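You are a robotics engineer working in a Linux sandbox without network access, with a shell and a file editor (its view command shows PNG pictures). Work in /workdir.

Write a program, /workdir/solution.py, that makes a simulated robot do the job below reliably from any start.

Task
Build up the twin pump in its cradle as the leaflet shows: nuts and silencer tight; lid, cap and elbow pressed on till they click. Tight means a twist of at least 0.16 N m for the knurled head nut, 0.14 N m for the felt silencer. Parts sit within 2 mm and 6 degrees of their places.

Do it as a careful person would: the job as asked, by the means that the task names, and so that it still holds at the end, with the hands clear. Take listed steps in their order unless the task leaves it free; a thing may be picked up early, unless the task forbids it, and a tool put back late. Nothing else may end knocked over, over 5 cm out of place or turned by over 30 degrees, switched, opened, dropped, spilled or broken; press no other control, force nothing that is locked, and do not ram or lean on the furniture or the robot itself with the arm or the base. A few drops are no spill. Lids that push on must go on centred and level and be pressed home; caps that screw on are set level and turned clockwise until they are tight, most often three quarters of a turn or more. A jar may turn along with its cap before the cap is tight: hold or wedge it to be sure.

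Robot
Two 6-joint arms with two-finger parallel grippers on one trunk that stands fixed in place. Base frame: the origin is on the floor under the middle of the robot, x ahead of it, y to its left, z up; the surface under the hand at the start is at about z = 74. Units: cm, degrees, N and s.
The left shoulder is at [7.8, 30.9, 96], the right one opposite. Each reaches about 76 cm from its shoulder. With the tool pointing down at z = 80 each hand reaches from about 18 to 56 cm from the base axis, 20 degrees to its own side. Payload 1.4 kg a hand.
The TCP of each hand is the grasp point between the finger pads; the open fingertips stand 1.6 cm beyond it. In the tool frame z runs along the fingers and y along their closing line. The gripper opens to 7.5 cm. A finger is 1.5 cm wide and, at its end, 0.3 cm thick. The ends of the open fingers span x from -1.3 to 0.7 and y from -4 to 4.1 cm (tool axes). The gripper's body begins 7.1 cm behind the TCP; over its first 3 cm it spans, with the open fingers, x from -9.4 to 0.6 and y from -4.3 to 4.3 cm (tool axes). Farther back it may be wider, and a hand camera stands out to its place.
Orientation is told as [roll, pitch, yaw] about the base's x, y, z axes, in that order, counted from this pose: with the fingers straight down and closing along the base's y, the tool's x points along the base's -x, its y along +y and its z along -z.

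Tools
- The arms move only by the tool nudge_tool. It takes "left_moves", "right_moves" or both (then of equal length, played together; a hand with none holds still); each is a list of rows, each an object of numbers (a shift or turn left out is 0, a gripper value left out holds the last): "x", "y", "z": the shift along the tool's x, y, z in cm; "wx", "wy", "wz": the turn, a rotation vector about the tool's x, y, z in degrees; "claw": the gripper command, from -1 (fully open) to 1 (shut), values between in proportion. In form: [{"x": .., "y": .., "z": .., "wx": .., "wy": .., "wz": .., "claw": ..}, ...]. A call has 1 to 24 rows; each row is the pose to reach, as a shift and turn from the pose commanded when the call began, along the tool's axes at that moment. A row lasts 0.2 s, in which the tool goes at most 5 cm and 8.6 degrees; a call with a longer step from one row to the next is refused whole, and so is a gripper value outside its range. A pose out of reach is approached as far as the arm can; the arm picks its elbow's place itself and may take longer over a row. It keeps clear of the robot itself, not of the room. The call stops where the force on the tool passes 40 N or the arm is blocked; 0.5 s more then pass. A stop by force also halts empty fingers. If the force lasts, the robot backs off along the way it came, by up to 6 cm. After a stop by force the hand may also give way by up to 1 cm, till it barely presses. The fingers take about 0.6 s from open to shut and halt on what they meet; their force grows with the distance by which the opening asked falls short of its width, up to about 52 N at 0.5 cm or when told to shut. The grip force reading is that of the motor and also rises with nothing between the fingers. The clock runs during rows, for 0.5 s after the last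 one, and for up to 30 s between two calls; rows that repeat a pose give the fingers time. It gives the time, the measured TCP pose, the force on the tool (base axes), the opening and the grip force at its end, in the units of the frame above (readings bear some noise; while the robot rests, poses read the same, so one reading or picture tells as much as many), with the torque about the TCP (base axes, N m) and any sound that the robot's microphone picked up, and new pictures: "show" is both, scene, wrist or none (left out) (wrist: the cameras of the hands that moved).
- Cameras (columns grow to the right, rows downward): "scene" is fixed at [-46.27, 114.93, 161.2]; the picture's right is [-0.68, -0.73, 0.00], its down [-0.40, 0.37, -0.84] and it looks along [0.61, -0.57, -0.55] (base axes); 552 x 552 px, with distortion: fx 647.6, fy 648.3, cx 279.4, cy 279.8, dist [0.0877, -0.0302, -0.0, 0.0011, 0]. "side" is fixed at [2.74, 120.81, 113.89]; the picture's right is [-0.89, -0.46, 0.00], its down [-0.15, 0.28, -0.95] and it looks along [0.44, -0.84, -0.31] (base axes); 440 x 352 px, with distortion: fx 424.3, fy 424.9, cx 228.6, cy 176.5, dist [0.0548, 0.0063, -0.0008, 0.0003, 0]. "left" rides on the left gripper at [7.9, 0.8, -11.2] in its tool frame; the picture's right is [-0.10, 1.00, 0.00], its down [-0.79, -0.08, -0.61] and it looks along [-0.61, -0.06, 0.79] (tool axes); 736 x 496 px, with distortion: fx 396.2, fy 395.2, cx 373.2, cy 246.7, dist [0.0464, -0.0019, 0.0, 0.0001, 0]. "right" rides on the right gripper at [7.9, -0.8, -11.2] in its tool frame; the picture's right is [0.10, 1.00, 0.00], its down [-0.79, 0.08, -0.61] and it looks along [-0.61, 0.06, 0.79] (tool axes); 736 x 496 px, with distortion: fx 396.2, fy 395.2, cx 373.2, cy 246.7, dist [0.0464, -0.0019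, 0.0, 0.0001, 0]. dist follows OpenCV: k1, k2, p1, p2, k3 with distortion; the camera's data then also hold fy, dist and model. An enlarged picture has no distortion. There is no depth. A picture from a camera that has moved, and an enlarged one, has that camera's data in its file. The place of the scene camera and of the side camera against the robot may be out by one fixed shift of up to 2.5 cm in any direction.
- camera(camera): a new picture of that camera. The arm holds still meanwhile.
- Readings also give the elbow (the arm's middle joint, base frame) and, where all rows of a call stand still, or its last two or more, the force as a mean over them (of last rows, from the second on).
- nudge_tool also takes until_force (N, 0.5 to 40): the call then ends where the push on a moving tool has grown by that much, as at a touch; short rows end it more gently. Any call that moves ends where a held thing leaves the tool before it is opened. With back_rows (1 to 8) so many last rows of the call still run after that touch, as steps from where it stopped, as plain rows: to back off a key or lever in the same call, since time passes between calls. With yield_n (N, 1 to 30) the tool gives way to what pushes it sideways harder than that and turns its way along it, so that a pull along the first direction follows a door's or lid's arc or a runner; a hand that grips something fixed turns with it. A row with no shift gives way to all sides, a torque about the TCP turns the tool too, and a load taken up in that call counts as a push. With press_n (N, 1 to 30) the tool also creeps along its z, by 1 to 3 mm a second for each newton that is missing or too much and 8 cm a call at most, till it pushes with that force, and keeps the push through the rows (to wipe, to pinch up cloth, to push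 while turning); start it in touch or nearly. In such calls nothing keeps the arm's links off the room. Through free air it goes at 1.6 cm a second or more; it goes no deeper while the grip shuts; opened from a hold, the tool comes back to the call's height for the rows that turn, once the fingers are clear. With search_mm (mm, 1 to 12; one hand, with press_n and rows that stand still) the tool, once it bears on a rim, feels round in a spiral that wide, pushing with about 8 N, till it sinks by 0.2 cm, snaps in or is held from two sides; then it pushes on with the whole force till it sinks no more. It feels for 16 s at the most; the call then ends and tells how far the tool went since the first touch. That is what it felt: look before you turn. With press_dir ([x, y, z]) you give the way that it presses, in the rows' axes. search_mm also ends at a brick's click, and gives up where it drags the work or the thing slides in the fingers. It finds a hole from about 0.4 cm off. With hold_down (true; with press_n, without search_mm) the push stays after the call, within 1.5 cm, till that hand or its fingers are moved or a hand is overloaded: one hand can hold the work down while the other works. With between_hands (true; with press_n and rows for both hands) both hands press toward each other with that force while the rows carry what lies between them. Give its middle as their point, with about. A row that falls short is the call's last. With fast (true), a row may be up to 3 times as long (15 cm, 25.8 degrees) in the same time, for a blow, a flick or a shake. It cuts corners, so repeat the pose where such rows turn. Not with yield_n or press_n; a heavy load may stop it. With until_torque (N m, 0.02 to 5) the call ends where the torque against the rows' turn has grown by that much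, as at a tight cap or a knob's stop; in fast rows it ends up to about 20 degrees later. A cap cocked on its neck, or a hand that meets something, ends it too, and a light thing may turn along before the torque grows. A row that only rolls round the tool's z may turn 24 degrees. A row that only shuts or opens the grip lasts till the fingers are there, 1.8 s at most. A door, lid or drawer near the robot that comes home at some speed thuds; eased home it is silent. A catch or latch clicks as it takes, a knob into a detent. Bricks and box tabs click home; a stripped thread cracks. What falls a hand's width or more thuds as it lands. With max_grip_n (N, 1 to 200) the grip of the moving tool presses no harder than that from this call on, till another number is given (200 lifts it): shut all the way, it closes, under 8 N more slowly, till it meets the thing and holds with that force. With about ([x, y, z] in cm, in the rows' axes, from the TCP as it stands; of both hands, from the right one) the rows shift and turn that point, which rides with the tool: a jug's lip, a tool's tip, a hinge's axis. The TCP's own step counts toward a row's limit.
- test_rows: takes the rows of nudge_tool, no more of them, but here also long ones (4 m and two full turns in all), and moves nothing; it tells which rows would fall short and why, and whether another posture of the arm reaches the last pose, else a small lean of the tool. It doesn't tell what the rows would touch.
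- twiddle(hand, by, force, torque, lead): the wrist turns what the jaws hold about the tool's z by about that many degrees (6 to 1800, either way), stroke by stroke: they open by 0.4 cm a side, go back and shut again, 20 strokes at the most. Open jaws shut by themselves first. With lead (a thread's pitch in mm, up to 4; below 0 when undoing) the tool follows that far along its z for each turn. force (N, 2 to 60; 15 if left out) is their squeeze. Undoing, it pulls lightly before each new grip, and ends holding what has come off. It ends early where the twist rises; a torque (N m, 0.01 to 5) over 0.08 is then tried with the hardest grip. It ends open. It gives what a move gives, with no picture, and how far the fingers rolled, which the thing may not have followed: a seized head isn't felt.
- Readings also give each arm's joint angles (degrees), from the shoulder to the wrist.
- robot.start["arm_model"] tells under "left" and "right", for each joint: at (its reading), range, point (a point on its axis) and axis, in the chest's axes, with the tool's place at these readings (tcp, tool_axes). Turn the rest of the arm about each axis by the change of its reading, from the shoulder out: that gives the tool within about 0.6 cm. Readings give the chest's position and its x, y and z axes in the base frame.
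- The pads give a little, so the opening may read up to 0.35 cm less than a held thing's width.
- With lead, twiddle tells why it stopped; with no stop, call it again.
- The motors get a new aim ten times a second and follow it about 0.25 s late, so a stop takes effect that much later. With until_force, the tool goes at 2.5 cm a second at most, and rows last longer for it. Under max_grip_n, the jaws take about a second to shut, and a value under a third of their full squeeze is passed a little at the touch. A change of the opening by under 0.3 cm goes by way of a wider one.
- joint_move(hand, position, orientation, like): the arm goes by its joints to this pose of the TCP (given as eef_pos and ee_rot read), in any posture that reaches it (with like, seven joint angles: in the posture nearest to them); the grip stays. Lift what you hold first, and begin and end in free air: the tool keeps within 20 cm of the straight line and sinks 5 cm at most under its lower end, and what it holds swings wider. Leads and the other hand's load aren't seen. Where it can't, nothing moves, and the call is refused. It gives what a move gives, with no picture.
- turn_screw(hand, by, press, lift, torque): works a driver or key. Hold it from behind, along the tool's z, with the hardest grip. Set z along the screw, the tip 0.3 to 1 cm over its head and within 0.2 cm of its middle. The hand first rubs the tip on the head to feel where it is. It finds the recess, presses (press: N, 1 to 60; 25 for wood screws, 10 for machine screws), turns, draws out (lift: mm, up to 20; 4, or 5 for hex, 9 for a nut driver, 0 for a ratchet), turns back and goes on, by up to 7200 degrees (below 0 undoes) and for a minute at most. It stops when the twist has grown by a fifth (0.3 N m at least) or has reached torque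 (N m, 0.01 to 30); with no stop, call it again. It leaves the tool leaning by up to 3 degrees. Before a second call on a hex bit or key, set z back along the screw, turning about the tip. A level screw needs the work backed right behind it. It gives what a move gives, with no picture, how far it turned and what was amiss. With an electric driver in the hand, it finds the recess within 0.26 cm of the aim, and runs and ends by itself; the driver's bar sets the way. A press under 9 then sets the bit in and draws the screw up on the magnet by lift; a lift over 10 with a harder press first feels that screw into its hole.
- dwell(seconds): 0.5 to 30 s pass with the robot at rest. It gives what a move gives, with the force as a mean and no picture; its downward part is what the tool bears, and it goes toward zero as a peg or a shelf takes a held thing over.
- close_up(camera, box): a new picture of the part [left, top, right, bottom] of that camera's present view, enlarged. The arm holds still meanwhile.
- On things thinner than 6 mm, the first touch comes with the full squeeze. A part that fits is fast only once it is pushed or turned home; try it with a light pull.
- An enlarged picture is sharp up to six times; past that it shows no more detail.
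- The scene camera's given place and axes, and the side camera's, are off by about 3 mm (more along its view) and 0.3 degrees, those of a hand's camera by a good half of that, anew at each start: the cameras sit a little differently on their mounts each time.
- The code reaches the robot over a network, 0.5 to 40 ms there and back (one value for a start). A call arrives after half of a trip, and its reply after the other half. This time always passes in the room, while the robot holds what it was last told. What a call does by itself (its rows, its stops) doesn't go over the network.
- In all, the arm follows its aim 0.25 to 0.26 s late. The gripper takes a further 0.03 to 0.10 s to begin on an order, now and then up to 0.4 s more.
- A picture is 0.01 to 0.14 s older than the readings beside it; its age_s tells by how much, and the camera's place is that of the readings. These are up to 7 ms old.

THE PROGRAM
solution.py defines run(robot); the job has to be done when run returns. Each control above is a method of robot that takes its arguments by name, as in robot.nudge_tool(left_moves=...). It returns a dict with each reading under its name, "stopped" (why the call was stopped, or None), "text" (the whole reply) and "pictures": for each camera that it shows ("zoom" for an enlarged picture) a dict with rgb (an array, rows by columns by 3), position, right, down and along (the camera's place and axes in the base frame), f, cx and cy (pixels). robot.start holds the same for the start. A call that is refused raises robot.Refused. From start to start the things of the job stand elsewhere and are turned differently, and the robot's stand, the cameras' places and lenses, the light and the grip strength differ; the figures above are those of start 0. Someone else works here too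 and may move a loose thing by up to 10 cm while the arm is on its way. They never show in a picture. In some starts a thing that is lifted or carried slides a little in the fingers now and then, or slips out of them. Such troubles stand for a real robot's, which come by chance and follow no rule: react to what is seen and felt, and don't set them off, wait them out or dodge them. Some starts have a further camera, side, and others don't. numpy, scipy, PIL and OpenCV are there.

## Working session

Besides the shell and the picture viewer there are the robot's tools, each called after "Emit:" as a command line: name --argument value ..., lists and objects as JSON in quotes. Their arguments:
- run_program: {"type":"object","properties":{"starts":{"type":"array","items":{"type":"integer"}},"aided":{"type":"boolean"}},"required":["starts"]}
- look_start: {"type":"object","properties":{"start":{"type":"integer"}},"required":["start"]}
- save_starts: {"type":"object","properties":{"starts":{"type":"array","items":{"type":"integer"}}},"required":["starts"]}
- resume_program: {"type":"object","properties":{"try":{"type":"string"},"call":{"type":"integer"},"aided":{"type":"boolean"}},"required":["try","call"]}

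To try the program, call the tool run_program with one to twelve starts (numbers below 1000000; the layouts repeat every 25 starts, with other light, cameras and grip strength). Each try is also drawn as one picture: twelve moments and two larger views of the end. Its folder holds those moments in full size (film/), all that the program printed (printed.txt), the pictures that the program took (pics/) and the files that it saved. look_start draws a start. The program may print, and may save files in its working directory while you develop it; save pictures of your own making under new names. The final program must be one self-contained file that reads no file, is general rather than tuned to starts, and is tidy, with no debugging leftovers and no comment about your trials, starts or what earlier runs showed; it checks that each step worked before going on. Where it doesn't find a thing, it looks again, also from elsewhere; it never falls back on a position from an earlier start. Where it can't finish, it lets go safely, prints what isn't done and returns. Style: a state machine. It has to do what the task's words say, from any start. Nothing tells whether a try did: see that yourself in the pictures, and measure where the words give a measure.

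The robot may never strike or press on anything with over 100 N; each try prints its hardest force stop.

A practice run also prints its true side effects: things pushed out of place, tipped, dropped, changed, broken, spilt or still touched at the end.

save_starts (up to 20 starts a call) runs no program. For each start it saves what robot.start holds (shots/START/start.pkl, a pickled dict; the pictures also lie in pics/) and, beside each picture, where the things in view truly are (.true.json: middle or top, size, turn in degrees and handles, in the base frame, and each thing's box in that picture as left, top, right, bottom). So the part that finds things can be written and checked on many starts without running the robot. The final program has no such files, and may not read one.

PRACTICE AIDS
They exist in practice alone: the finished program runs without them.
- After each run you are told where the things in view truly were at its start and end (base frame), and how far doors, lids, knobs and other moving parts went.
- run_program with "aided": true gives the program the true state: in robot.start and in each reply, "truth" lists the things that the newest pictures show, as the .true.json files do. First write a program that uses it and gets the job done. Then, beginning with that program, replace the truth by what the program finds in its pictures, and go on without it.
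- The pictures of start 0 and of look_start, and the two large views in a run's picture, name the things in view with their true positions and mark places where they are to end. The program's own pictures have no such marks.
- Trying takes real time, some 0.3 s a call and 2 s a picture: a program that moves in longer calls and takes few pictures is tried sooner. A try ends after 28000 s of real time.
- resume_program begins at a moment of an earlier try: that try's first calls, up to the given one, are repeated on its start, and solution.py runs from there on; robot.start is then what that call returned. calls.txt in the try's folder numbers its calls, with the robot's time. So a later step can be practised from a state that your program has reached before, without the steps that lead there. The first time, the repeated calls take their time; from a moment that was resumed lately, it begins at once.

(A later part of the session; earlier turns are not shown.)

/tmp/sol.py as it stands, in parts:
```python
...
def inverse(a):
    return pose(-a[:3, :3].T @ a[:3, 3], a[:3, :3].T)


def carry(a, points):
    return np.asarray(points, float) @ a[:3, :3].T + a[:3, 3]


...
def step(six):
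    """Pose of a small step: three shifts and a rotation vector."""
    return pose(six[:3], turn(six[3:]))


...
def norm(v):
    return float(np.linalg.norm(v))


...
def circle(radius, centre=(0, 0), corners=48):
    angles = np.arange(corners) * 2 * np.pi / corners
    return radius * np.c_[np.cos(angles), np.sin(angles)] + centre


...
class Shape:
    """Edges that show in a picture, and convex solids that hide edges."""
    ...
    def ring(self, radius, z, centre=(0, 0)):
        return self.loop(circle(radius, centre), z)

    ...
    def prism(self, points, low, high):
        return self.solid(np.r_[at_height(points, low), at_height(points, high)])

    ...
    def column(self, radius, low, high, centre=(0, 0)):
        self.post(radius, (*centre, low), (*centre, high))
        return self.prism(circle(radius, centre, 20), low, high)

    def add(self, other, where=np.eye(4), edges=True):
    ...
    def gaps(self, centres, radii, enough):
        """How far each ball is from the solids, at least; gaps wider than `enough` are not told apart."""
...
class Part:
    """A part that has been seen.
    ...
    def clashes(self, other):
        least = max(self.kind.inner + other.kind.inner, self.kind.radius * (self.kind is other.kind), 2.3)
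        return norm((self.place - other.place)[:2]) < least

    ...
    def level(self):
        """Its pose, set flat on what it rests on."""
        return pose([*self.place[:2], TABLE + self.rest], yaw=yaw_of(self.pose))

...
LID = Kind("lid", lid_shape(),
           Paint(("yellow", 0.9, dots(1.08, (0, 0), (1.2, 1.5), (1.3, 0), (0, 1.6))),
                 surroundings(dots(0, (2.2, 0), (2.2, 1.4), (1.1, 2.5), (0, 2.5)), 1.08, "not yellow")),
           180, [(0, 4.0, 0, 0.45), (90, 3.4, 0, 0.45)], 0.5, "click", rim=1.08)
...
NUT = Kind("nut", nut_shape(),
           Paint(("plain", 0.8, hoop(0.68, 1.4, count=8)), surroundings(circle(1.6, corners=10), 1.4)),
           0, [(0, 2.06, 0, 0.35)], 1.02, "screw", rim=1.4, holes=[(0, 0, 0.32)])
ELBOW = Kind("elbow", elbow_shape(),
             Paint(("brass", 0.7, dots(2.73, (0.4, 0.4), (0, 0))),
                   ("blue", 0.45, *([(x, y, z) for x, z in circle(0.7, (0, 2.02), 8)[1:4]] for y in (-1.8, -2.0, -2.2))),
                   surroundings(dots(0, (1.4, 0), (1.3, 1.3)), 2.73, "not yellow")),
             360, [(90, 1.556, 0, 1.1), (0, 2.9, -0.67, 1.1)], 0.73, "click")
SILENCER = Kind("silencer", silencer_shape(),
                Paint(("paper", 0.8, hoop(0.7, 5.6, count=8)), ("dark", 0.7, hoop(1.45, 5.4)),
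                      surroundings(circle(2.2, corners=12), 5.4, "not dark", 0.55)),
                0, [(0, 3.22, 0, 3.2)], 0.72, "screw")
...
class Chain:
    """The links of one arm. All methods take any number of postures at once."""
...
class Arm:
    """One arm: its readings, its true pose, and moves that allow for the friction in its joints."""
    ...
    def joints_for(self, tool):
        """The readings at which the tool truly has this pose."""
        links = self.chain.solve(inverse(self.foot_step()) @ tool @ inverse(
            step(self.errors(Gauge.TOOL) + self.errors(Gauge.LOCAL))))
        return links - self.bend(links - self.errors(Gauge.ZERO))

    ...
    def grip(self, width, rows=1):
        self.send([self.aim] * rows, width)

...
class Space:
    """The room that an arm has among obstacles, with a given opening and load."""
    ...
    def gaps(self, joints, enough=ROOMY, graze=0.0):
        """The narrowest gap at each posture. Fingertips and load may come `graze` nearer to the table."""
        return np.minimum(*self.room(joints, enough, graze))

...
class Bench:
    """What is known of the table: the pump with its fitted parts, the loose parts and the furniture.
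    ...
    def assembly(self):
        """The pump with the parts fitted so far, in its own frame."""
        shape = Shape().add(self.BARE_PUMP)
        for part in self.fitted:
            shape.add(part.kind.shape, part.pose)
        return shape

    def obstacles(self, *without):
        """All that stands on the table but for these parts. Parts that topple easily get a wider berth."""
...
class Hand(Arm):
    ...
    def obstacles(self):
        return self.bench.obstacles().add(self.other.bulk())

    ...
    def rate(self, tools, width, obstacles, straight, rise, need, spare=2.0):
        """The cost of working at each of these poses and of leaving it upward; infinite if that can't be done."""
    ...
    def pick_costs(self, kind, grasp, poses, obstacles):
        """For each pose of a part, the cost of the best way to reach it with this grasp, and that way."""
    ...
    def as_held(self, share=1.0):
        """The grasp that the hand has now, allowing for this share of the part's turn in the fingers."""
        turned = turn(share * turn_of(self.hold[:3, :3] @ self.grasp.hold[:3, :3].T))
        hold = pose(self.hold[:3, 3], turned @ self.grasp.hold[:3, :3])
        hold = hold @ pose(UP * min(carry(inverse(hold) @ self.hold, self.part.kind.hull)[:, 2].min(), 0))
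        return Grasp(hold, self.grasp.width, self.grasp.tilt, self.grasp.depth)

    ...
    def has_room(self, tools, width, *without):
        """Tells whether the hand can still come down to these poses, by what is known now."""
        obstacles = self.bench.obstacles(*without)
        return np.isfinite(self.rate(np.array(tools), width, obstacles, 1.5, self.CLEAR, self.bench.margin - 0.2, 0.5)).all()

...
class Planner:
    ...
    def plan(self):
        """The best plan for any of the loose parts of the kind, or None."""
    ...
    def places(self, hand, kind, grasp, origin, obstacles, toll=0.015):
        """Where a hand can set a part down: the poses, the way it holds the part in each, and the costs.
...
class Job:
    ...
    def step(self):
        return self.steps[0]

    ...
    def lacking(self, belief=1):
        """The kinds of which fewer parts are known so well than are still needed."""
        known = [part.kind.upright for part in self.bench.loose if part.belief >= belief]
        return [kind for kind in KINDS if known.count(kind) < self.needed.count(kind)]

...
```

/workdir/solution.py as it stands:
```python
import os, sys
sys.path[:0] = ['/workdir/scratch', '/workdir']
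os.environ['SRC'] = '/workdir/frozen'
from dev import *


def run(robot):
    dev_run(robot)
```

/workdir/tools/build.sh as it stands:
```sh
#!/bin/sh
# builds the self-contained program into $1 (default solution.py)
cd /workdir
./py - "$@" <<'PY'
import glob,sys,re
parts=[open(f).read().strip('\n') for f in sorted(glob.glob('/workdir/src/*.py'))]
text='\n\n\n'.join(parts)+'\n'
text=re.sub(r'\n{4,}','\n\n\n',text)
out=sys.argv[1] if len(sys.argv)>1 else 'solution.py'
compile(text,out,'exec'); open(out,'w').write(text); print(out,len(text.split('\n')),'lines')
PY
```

```bash
cd /workdir; tools/build.sh /tmp/before.py; cat > scratch/wrap.py <<'E'
"""wraps lines over 120 columns at a safe place inside brackets; the syntax tree stays the same"""
import glob,io,tokenize,ast
for f in sorted(glob.glob('/workdir/src/*.py')):
    src=open(f).read(); tree=ast.dump(ast.parse(src)); skip=set()
    while True:
        L=src.split('\n'); long=[i for i,l in enumerate(L) if len(l)>120 and l not in skip]
        if not long: break
        i=long[0]; stack=[]; opts=[]; prev=None
        for t in tokenize.generate_tokens(io.StringIO(src).readline):
            if t.start[0]==i+1 and stack and prev is not None and prev.end[0]==i+1:
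                kind=0 if t.string in('for',) else 1 if prev.string==',' else 1.2 if t.string in('if','and','or','else') else 2.5 if t.string in'+&' and t.string else 3.5 if t.string in('-','*','@','/') and prev.end[1]<t.start[1] else None
                if kind is not None:
                    a,b=L[i][:prev.end[1]],' '*(stack[-1][1]+1)+L[i][t.start[1]:]
                    if len(a)<=120 and len(b)<=120: opts.append((kind+1.6*len(stack)+0.02*abs(len(a.strip())-len(b.strip())),a,b))
            if t.type==tokenize.OP and t.string in'([{': stack.append(t.start)
            if t.type==tokenize.OP and t.string in')]}': stack.pop()
            prev=t
        if not opts: skip.add(L[i]); print('LEFT',f[13:],i+1,L[i].strip()); continue
        _,a,b=min(opts); L[i:i+1]=[a,b]; src='\n'.join(L); print(a.strip()[-50:],'<<>>',b.strip()[:50])
    assert ast.dump(ast.parse(src))==tree
    open(f,'w').write(src)
E
./py scratch/wrap.py
```

```text
/tmp/before.py 2818 lines
points.append(spine <<>> + radius * (ratio * toward + side * np.sqrt(1 - ra
ur(values[::4, ::4].astype(np.float32), (0, 0), 7) <<>> for values in (light * mat, mat))
ual) / (weight + 0.05)).clip(0.55 * usual, usual), <<>> tuple(self.size.tolist()))
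 ([(0.587, 0.296, 1.379), (0.649, 0.722, -1.274)], <<>> [(0.649, 0.722, -1.274), (0.719, 2.325, -5.353)],
11.0, 17.9, (x, y)).prism(circle(0.16, (x, y), 8), <<>> 17.9, 18.3).ring(0.164, 18.32, (x, y))
roduct(*(np.linspace(a, b, int((b - a) / 1.6) + 2) <<>> for a, b in zip(low, high)))))
elf.squared, grasp.width, grasp.tilt, grasp.depth) <<>> for grasp in super().grasps(tilts)]
te([np.linspace(a, b, int(norm(b - a) / 0.07) + 1) <<>> for loop in loops for a, b in zip(loop, loop[1:])]
= ("yellow", 0.45, hoop(0.62, 2.15, (0, -1.6), 8), <<>> hoop(0.35, 2.1, (0, -1.6), 8), hoop(0.8, 2.2, (0, 
 y, z) for x, z in circle(0.7, (0, 2.02), 8)[1:4]] <<>> for y in (-1.8, -2.0, -2.2))),
((side, 0, 0), (0, -0.67, 2.02), (0, 1, 0), 2.9, <<>> 0.68), ((0.29 * side, -0.62, -0.73), (0, 0, 1.8), 
CAPACITOR.fallen = [Fallen(CAPACITOR, <<>> [("not mat", 0.9, np.concatenate([hoop(1.0, z, cou
.stack([self.sign * np.cross(out, across), across, <<>> across, across, self.sign * flat, self.sign * z], 
), adjoint(inverse(tool) @ pose(self.chain.foot)), <<>> np.eye(6), np.eye(6)]
 (miss - usual).clip(-self.SAG / 2, self.SAG / 2), <<>> -self.SAG, self.SAG)
jkstra(np.where(np.isfinite(lengths), lengths, 0), <<>> indices=1, return_predecessors=True)
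es(grid[free & (away < (2.6 if hollow else 0.5))], <<>> range(0, kind.period or 1, 15), TABLE + rest)
if known.kind is kind and norm(known.place <<>> - part.place) < 0.8 and abs(turned) < 15 and known
self.fixtures = [(shape, where) <<>> for shape, where in self.fixtures if norm((where[:
r tilt in (-20, 0, 15, 30, 40, 45, 50, 55, 60, 64) <<>> for roll in (-90, -65, -45, -28, 0, 28, 45, 65, 90
(self, obstacles, each).gaps(self.joints[None])[0] <<>> for each in np.linspace(self.width, width, 4)) < 0
ts = 0.02 * tilts + 0.12 * np.maximum(35 - slopes, <<>> 0) + 0.003 * (1 + unit(fingers * [1, 1, 0]) @ ahea
(np.linalg.norm(outlines, axis=2).max(1) < radius, <<>> costs + (1 if radius > 0.4 else 4), np.inf))
oot * [1, 1, 0] + far * level_dir(swing) + z * UP, <<>> leaning(swing, tilt) @ turn([0, 0, roll]))
it, rows = self.sight(view, self.bench.assembly(), <<>> self.gauge.pump, spread(0.01, 0.05), cover, True, 
LEFT g_hand.py 226 """Measures a loose part anew from close by. True if it is there, False if not, None if too much of it is hidden."""
hape, fit.guess, own, each).visible(fit.guess)[0]) <<>> for each in (cover, None))
 self.cover(load=False).add(self.bench.assembly(), <<>> inverse(self.camera) @ self.gauge.pump)
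inite(self.rate(np.array(tools), width, obstacles, <<>> 1.5, self.CLEAR, self.bench.margin - 0.2, 0.5)).al
.wide) or any(Part(part.kind, where).clashes(each) <<>> for each in self.bench.loose):
ge.pump @ seat, height * UP) @ inverse(self.hold), <<>> self.hold[:3, 3], 0.05, 0.2, 0.8, 5)
eturn (self.rate(tools, width, obstacles, 20, 1.0, <<>> 0.1) < 3.2) & (self.joints_for(tools)[:, 2] > Chai
, self.step, self.failed = bench, fitter, (fitter, <<>> fitter.other), step, failed
rtools.product((Bench.USUAL, Bench.NARROW), ways), <<>> *itertools.product([Bench.LEAST], ways[1:])]:
 is hand and abs(plan.grasp.tilt - grasp.tilt) < 4 <<>> and norm(plan.part.place - part.place) < 5
an(cost + self.shunned(end.hand, part, end.grasp), <<>> end.hand, part, end.grasp, end.target, end.then)
for other in self.bench.loose if other is not part <<>> and not other.rest and norm(other.place - part.pla
es(part, self.bench.obstacles(part, *near))[3::-1] <<>> for other in near
and.pick_costs(part.kind, grasp, part.level[None], <<>> Shape().add(other.kind.berth, other.pose))[0])}
free = (gaps > np.minimum(0.5 * gaps[:, :1] - 0.1, <<>> 1.0)).all(1) & (track[:, -1, :, 0].min(1) > Bench.
als = np.minimum(later, 6 + 0.3 * np.abs(far - 40) <<>> + hemmed) + 0.05 * np.linalg.norm(shifts, axis=1) 
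f.needed + self.step.kind.fallen * (self.moves > 1 <<>> or self.moves > 0 and self.step.kind in self.lacki
bench.loose = [other for other in self.bench.loose <<>> if other is not part and not (seen and other.clash
ways, costs = planner.places(hand, hand.part.kind, <<>> hand.as_held(share), origin, self.bench.obstacles(
```

```bash
cd /workdir; cat > scratch/edF.py <<'E'
import re
def rs(f,old,new):
    """replace, ignoring white space differences"""
    p='/workdir/src/'+f; s=open(p).read(); rx=r'\s+'.join(map(re.escape,old.split()))
    m=list(re.finditer(rx,s)); assert len(m)==1,(f,old,len(m)); open(p,'w').write(s[:m[0].start()]+new+s[m[0].end():])
rs('b_vision.py','''for side in (-1, 1): points.append(spine + radius * (ratio * toward + side * np.sqrt(1 - ratio ** 2) * np.cross(axis, toward)))''',
'''aside = np.sqrt(1 - ratio ** 2) * np.cross(axis, toward)
            for side in (-1, 1):
                points.append(spine + radius * (ratio * toward + side * aside))''')
rs('c_parts.py','''shape.column(0.294, 11.0, 17.9, (x, y)).prism(circle(0.16, (x, y), 8), 17.9, 18.3).ring(0.164, 18.32, (x, y))''',
'''shape.column(0.294, 11.0, 17.9, (x, y))
            shape.prism(circle(0.16, (x, y), 8), 17.9, 18.3).ring(0.164, 18.32, (x, y))''')
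rs('c_parts_kinds.py','''((side, 0, 0), (0, -0.67, 2.02), (0, 1, 0), 2.9, 0.68), ((0.29''','''((side, 0, 0), (0, -0.67, 2.02), (0, 1, 0), 2.9, 0.68),
    ((0.29''')
rs('c_parts_kinds.py','''lattice = np.array(list(itertools.product(*(np.linspace(a, b, int((b - a) / 1.6) + 2) for a, b in zip(low, high)))))''',
'''marks = [np.linspace(a, b, int((b - a) / 1.6) + 2) for a, b in zip(low, high)]
        lattice = np.array(list(itertools.product(*marks)))''')
rs('d_arm.py','''axes = np.stack([self.sign * np.cross(out, across), across, across, across, self.sign * flat, self.sign * z], -2)''',
'''upward = np.cross(out, across)
        axes = np.stack([self.sign * upward, across, across, across, self.sign * flat, self.sign * z], -2)''')
rs('d_arm.py','''self.sag = np.clip(self.sag + 0.15 * usual + 0.7 * (miss - usual).clip(-self.SAG / 2, self.SAG / 2), -self.SAG, self.SAG)''',
'''unusual = (miss - usual).clip(-self.SAG / 2, self.SAG / 2)
        self.sag = np.clip(self.sag + 0.15 * usual + 0.7 * unusual, -self.SAG, self.SAG)''')
rs('f_bench.py','''if known.kind is kind and norm(known.place - part.place) < 0.8 and abs(turned) < 15 and known.rank > 0.8 * worth:''',
'''same = known.kind is kind and norm(known.place - part.place) < 0.8 and abs(turned) < 15
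            if same and known.rank > 0.8 * worth:''')
rs('f_bench.py','''self.fixtures = [(shape, where) for shape, where in self.fixtures if norm(''','''self.fixtures = [(shape, where) for shape, where in self.fixtures
                                 if norm(''')
rs('g_hand.py','''if min(Space(self, obstacles, each).gaps(self.joints[None])[0] for each in np.linspace(self.width, width, 4)) < 0.5:''',
'''widths = np.linspace(self.width, width, 4)
            if min(Space(self, obstacles, each).gaps(self.joints[None])[0] for each in widths) < 0.5:''')
rs('g_hand.py','''costs = 0.02 * tilts + 0.12 * np.maximum(35 - slopes, 0) + 0.003 *''','''costs = 0.02 * tilts + 0.12 * np.maximum(35 - slopes, 0)
        costs += 0.003 *''')
rs('g_hand.py','''True if it is there, False if not, None if too much of it is hidden."""''','''True if it is there, False if not, None if it is too hidden."""''')
rs('g_hand.py','''kind, cover = self.part.kind, self.cover(load=False).add(self.bench.assembly(), inverse(self.camera) @ self.gauge.pump)''',
'''kind = self.part.kind
        cover = self.cover(load=False).add(self.bench.assembly(), inverse(self.camera) @ self.gauge.pump)''')
rs('g_hand.py','''obstacles = self.bench.obstacles(*without) return np.isfinite(self.rate(np.array(tools), width, obstacles, 1.5, self.CLEAR, self.bench.margin - 0.2, 0.5)).all()''',
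'''obstacles, need = self.bench.obstacles(*without), self.bench.margin - 0.2
        return np.isfinite(self.rate(np.array(tools), width, obstacles, 1.5, self.CLEAR, need, 0.5)).all()''')
rs('g_hand.py','''if not self.has_room([goal], self.grasp.wide) or any(Part(part.kind, where).clashes(each) for each in self.bench.loose):''',
'''taken = any(Part(part.kind, where).clashes(each) for each in self.bench.loose)
        if taken or not self.has_room([goal], self.grasp.wide):''')
rs('g_hand.py','''return (self.rate(tools, width, obstacles, 20, 1.0, 0.1) < 3.2) & (self.joints_for(tools)[:, 2] > Chain.BEND + 28)''',
'''bent = self.joints_for(tools)[:, 2] > Chain.BEND + 28
        return bent & (self.rate(tools, width, obstacles, 20, 1.0, 0.1) < 3.2)''')
rs('h_job.py','''self.bench, self.fitter, self.hands, self.step, self.failed = bench, fitter, (fitter, fitter.other), step, failed''',
'''self.bench, self.step, self.failed = bench, step, failed
        self.fitter, self.hands = fitter, (fitter, fitter.other)''')
rs('h_job.py','''for margin, way in [*itertools.product((Bench.USUAL, Bench.NARROW), ways), *itertools.product([Bench.LEAST], ways[1:])]:''',
'''last_resorts = [(Bench.LEAST, way) for way in ways[1:]]
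        for margin, way in [*itertools.product((Bench.USUAL, Bench.NARROW), ways), *last_resorts]:''')
rs('h_job.py','''return 1.5 * sum(plan.hand is hand and abs(plan.grasp.tilt - grasp.tilt) < 4 and norm(plan.part.place - part.place) < 5 for plan in self.failed)''',
'''return 1.5 * sum(plan.hand is hand and abs(plan.grasp.tilt - grasp.tilt) < 4
                         and norm(plan.part.place - part.place) < 5 for plan in self.failed)''')
rs('h_job.py','''near = [other for other in self.bench.loose if other is not part and not other.rest and norm(other.place - part.place) < 16]
 blockers = {other: cost for cost, hand, grasp in self.takes(part, self.bench.obstacles(part, *near))[3::-1] for other in near
 if np.isinf(hand.pick_costs(part.kind, grasp, part.level[None], Shape().add(other.kind.berth, other.pose))[0])}''',
'''near = {other: Shape().add(other.kind.berth, other.pose) for other in self.bench.loose
                if other is not part and not other.rest and norm(other.place - part.place) < 16}
        takes = self.takes(part, self.bench.obstacles(part, *near))[:4]
        blockers = {other: cost for cost, hand, grasp in reversed(takes) for other, berth in near.items()
                    if np.isinf(hand.pick_costs(part.kind, grasp, part.level[None], berth)[0][0])}''')
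rs('h_job.py','''free = (gaps > np.minimum(0.5 * gaps[:, :1] - 0.1, 1.0)).all(1) & (track[:, -1, :, 0].min(1) > Bench.NEAR_EDGE + 2)''',
'''free = (gaps > np.minimum(0.5 * gaps[:, :1] - 0.1, 1.0)).all(1)
        free &= track[:, -1, :, 0].min(1) > Bench.NEAR_EDGE + 2''')
rs('h_job.py','''totals = np.minimum(later, 6 + 0.3 * np.abs(far - 40) + hemmed) + 0.05 *''','''totals = np.minimum(later, 6 + 0.3 * np.abs(far - 40) + hemmed)
            totals += 0.05 *''')
rs('h_job.py','''return self.needed + self.step.kind.fallen * (self.moves > 1 or self.moves > 0 and self.step.kind in self.lacking())''',
'''troubled = self.moves > 1 or self.moves > 0 and self.step.kind in self.lacking()
        return self.needed + (self.step.kind.fallen if troubled else [])''')
rs('h_job.py','''_, ways, costs = planner.places(hand, hand.part.kind, hand.as_held(share), origin, self.bench.obstacles(), toll)''',
'''_, ways, costs = planner.places(hand, hand.part.kind, hand.as_held(share), origin, obstacles, toll)''')
rs('h_job.py','''origin = carry(hand.tool, hand.hold[:3, 3])''','''origin, obstacles = carry(hand.tool, hand.hold[:3, 3]), self.bench.obstacles()''')
rs('h_job.py','''hand, part, seat, kind = self.fitter, self.plan.part, self.plan.target, self.step.kind hand.grip(min(self.plan.grasp.width + 3, Arm.OPEN)) part.pose = seat''',
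'''hand, part = self.fitter, self.plan.part
        hand.grip(min(self.plan.grasp.width + 3, Arm.OPEN))
        part.pose = self.plan.target''')
rs('h_job.py','''self.tilts = (0, 10, 20, 30, 40) if kind in (NUT, ELBOW, SILENCER) else (15, 22) if kind is LID else (0, 10, 20)''',
'''if kind in (NUT, ELBOW, SILENCER):
            self.tilts = (0, 10, 20, 30, 40)
        else:
            self.tilts = (15, 22) if kind is LID else (0, 10, 20)''')
rs('a_base.py','''Lengths are in cm and angles in degrees. Poses are 4 x 4 matrices.''','''The state machine is the class Job at the end of the file. It finds the pump, learns the arms' errors from pictures
of it and surveys the table. Then, for each part in the leaflet's order, it goes through

    choose -> approach -> take -> bring -> insert -> release, or start_thread and screw -> check

with detours for parts out of easy reach (stage, drag), fallen parts (stand_up) and mishaps (recover, set_down,
inspect, retake, give_up).

Lengths are in cm and angles in degrees. Poses are 4 x 4 matrices.''')
E
./py scratch/edF.py && tools/build.sh /tmp/sol.py && ./py scratch/lint.py /tmp/sol.py; ls runs/033_*/survey.pkl | wc -l; (timeout 500 ./py scratch/dry2.py 175 176 177 178 > /tmp/a.txt 2>&1 & timeout 500 ./py scratch/dry2.py 183 184 185 190 > /tmp/b.txt 2>&1; wait; cut -c1-330 /tmp/a.txt /tmp/b.txt)
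```

```text
/tmp/sol.py 2868 lines
lines 2868 >120: 0 >130: 0 trail 0
12
The pump is built up.
== 175 20 [] fitted 20 s:capaL25 s:sleeL25 s:valvR5 s:gaskR10 s:silvR0 d:nutL55 s:nutL45 s:elboL10 cpu 39
The pump is built up.
== 176 20 [] fitted 20 s:capL45 s:reedL35 s:reedL20 s:gaskR20 s:gaskL30 s:blacL40 s:silvR0 s:nutR0 s:nutR0 s:pipeL-20 cpu 37
The pump is built up.
== 177 20 [] fitted 20 s:capaL45 s:lidR0 s:sleeL30 s:valvL25 s:gaskR15 s:blacL5 s:silvR0 cpu 24
The pump is built up.
== 178 20 [] fitted 20 s:capaL35 s:lidR25 s:capL25 d:valvL30 d:valvL40 d:valvL30 s:valvL15 s:gaskR15 d:blacL60 d:blacL50 s:blacL48 s:silvR0 s:elboL-30/s7 s:pipeL-15 cpu 56
The pump is built up.
== 183 20 [] fitted 20 s:capaR35 s:lidR35/s8 s:capR30 s:gaskL0 s:gaskR51 d:blacR50 d:blacL55 d:blacL60 d:blacR40 d:blacR40 s:blacL40 s:silvR20 s:nutL20 s:pipeR-20 cpu 62
The pump is built up.
== 184 20 [] fitted 20 s:capaL40 s:sleeR15 s:valvR40 d:valvL40 s:valvL45 s:reedR0 s:reedL-25/s8 s:gaskR15 d:blacL30 d:blacL30 s:silvL0 cpu 40
The pump is built up.
== 185 20 [] fitted 20 s:capaL25 s:capL30 s:sleeL25 CLEAR-s:sileL0 s:reedL-15 s:gaskR5 s:blacL45 s:silvR0 s:nutR0 cpu 31
The pump is built up.
== 190 20 [] fitted 20 s:capaL30 s:sleeL30 s:gaskR15 d:blacL45 d:blacL45 d:blacL30 s:silvR20 s:elboL-35/m-0.25 cpu 66
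```

```bash
cd /workdir; rm -rf runs/034_*/pics runs/034_*/ov runs/034_*/film; for d in runs/034_*; do c=$(grep -m1 ' CHOOSE' $d/log.txt | awk '{print $1}'); cp $d/ck/$c.pkl $d/survey.pkl; rm -rf $d/ck; done; rm -rf scratch/src_E; cp -r src scratch/src_E; rm -f STOP; tools/build.sh; cp solution.py scratch/solution_E.py; find . -type f | wc -l; grep -nE "open\(|pickle|import " solution.py
```

```text
solution.py 2868 lines
654
13:import contextlib
14:import itertools
16:import cv2
17:import numpy as np
18:from scipy.sparse.csgraph import dijkstra
19:from scipy.spatial import ConvexHull
20:from scipy.spatial.transform import Rotation
```

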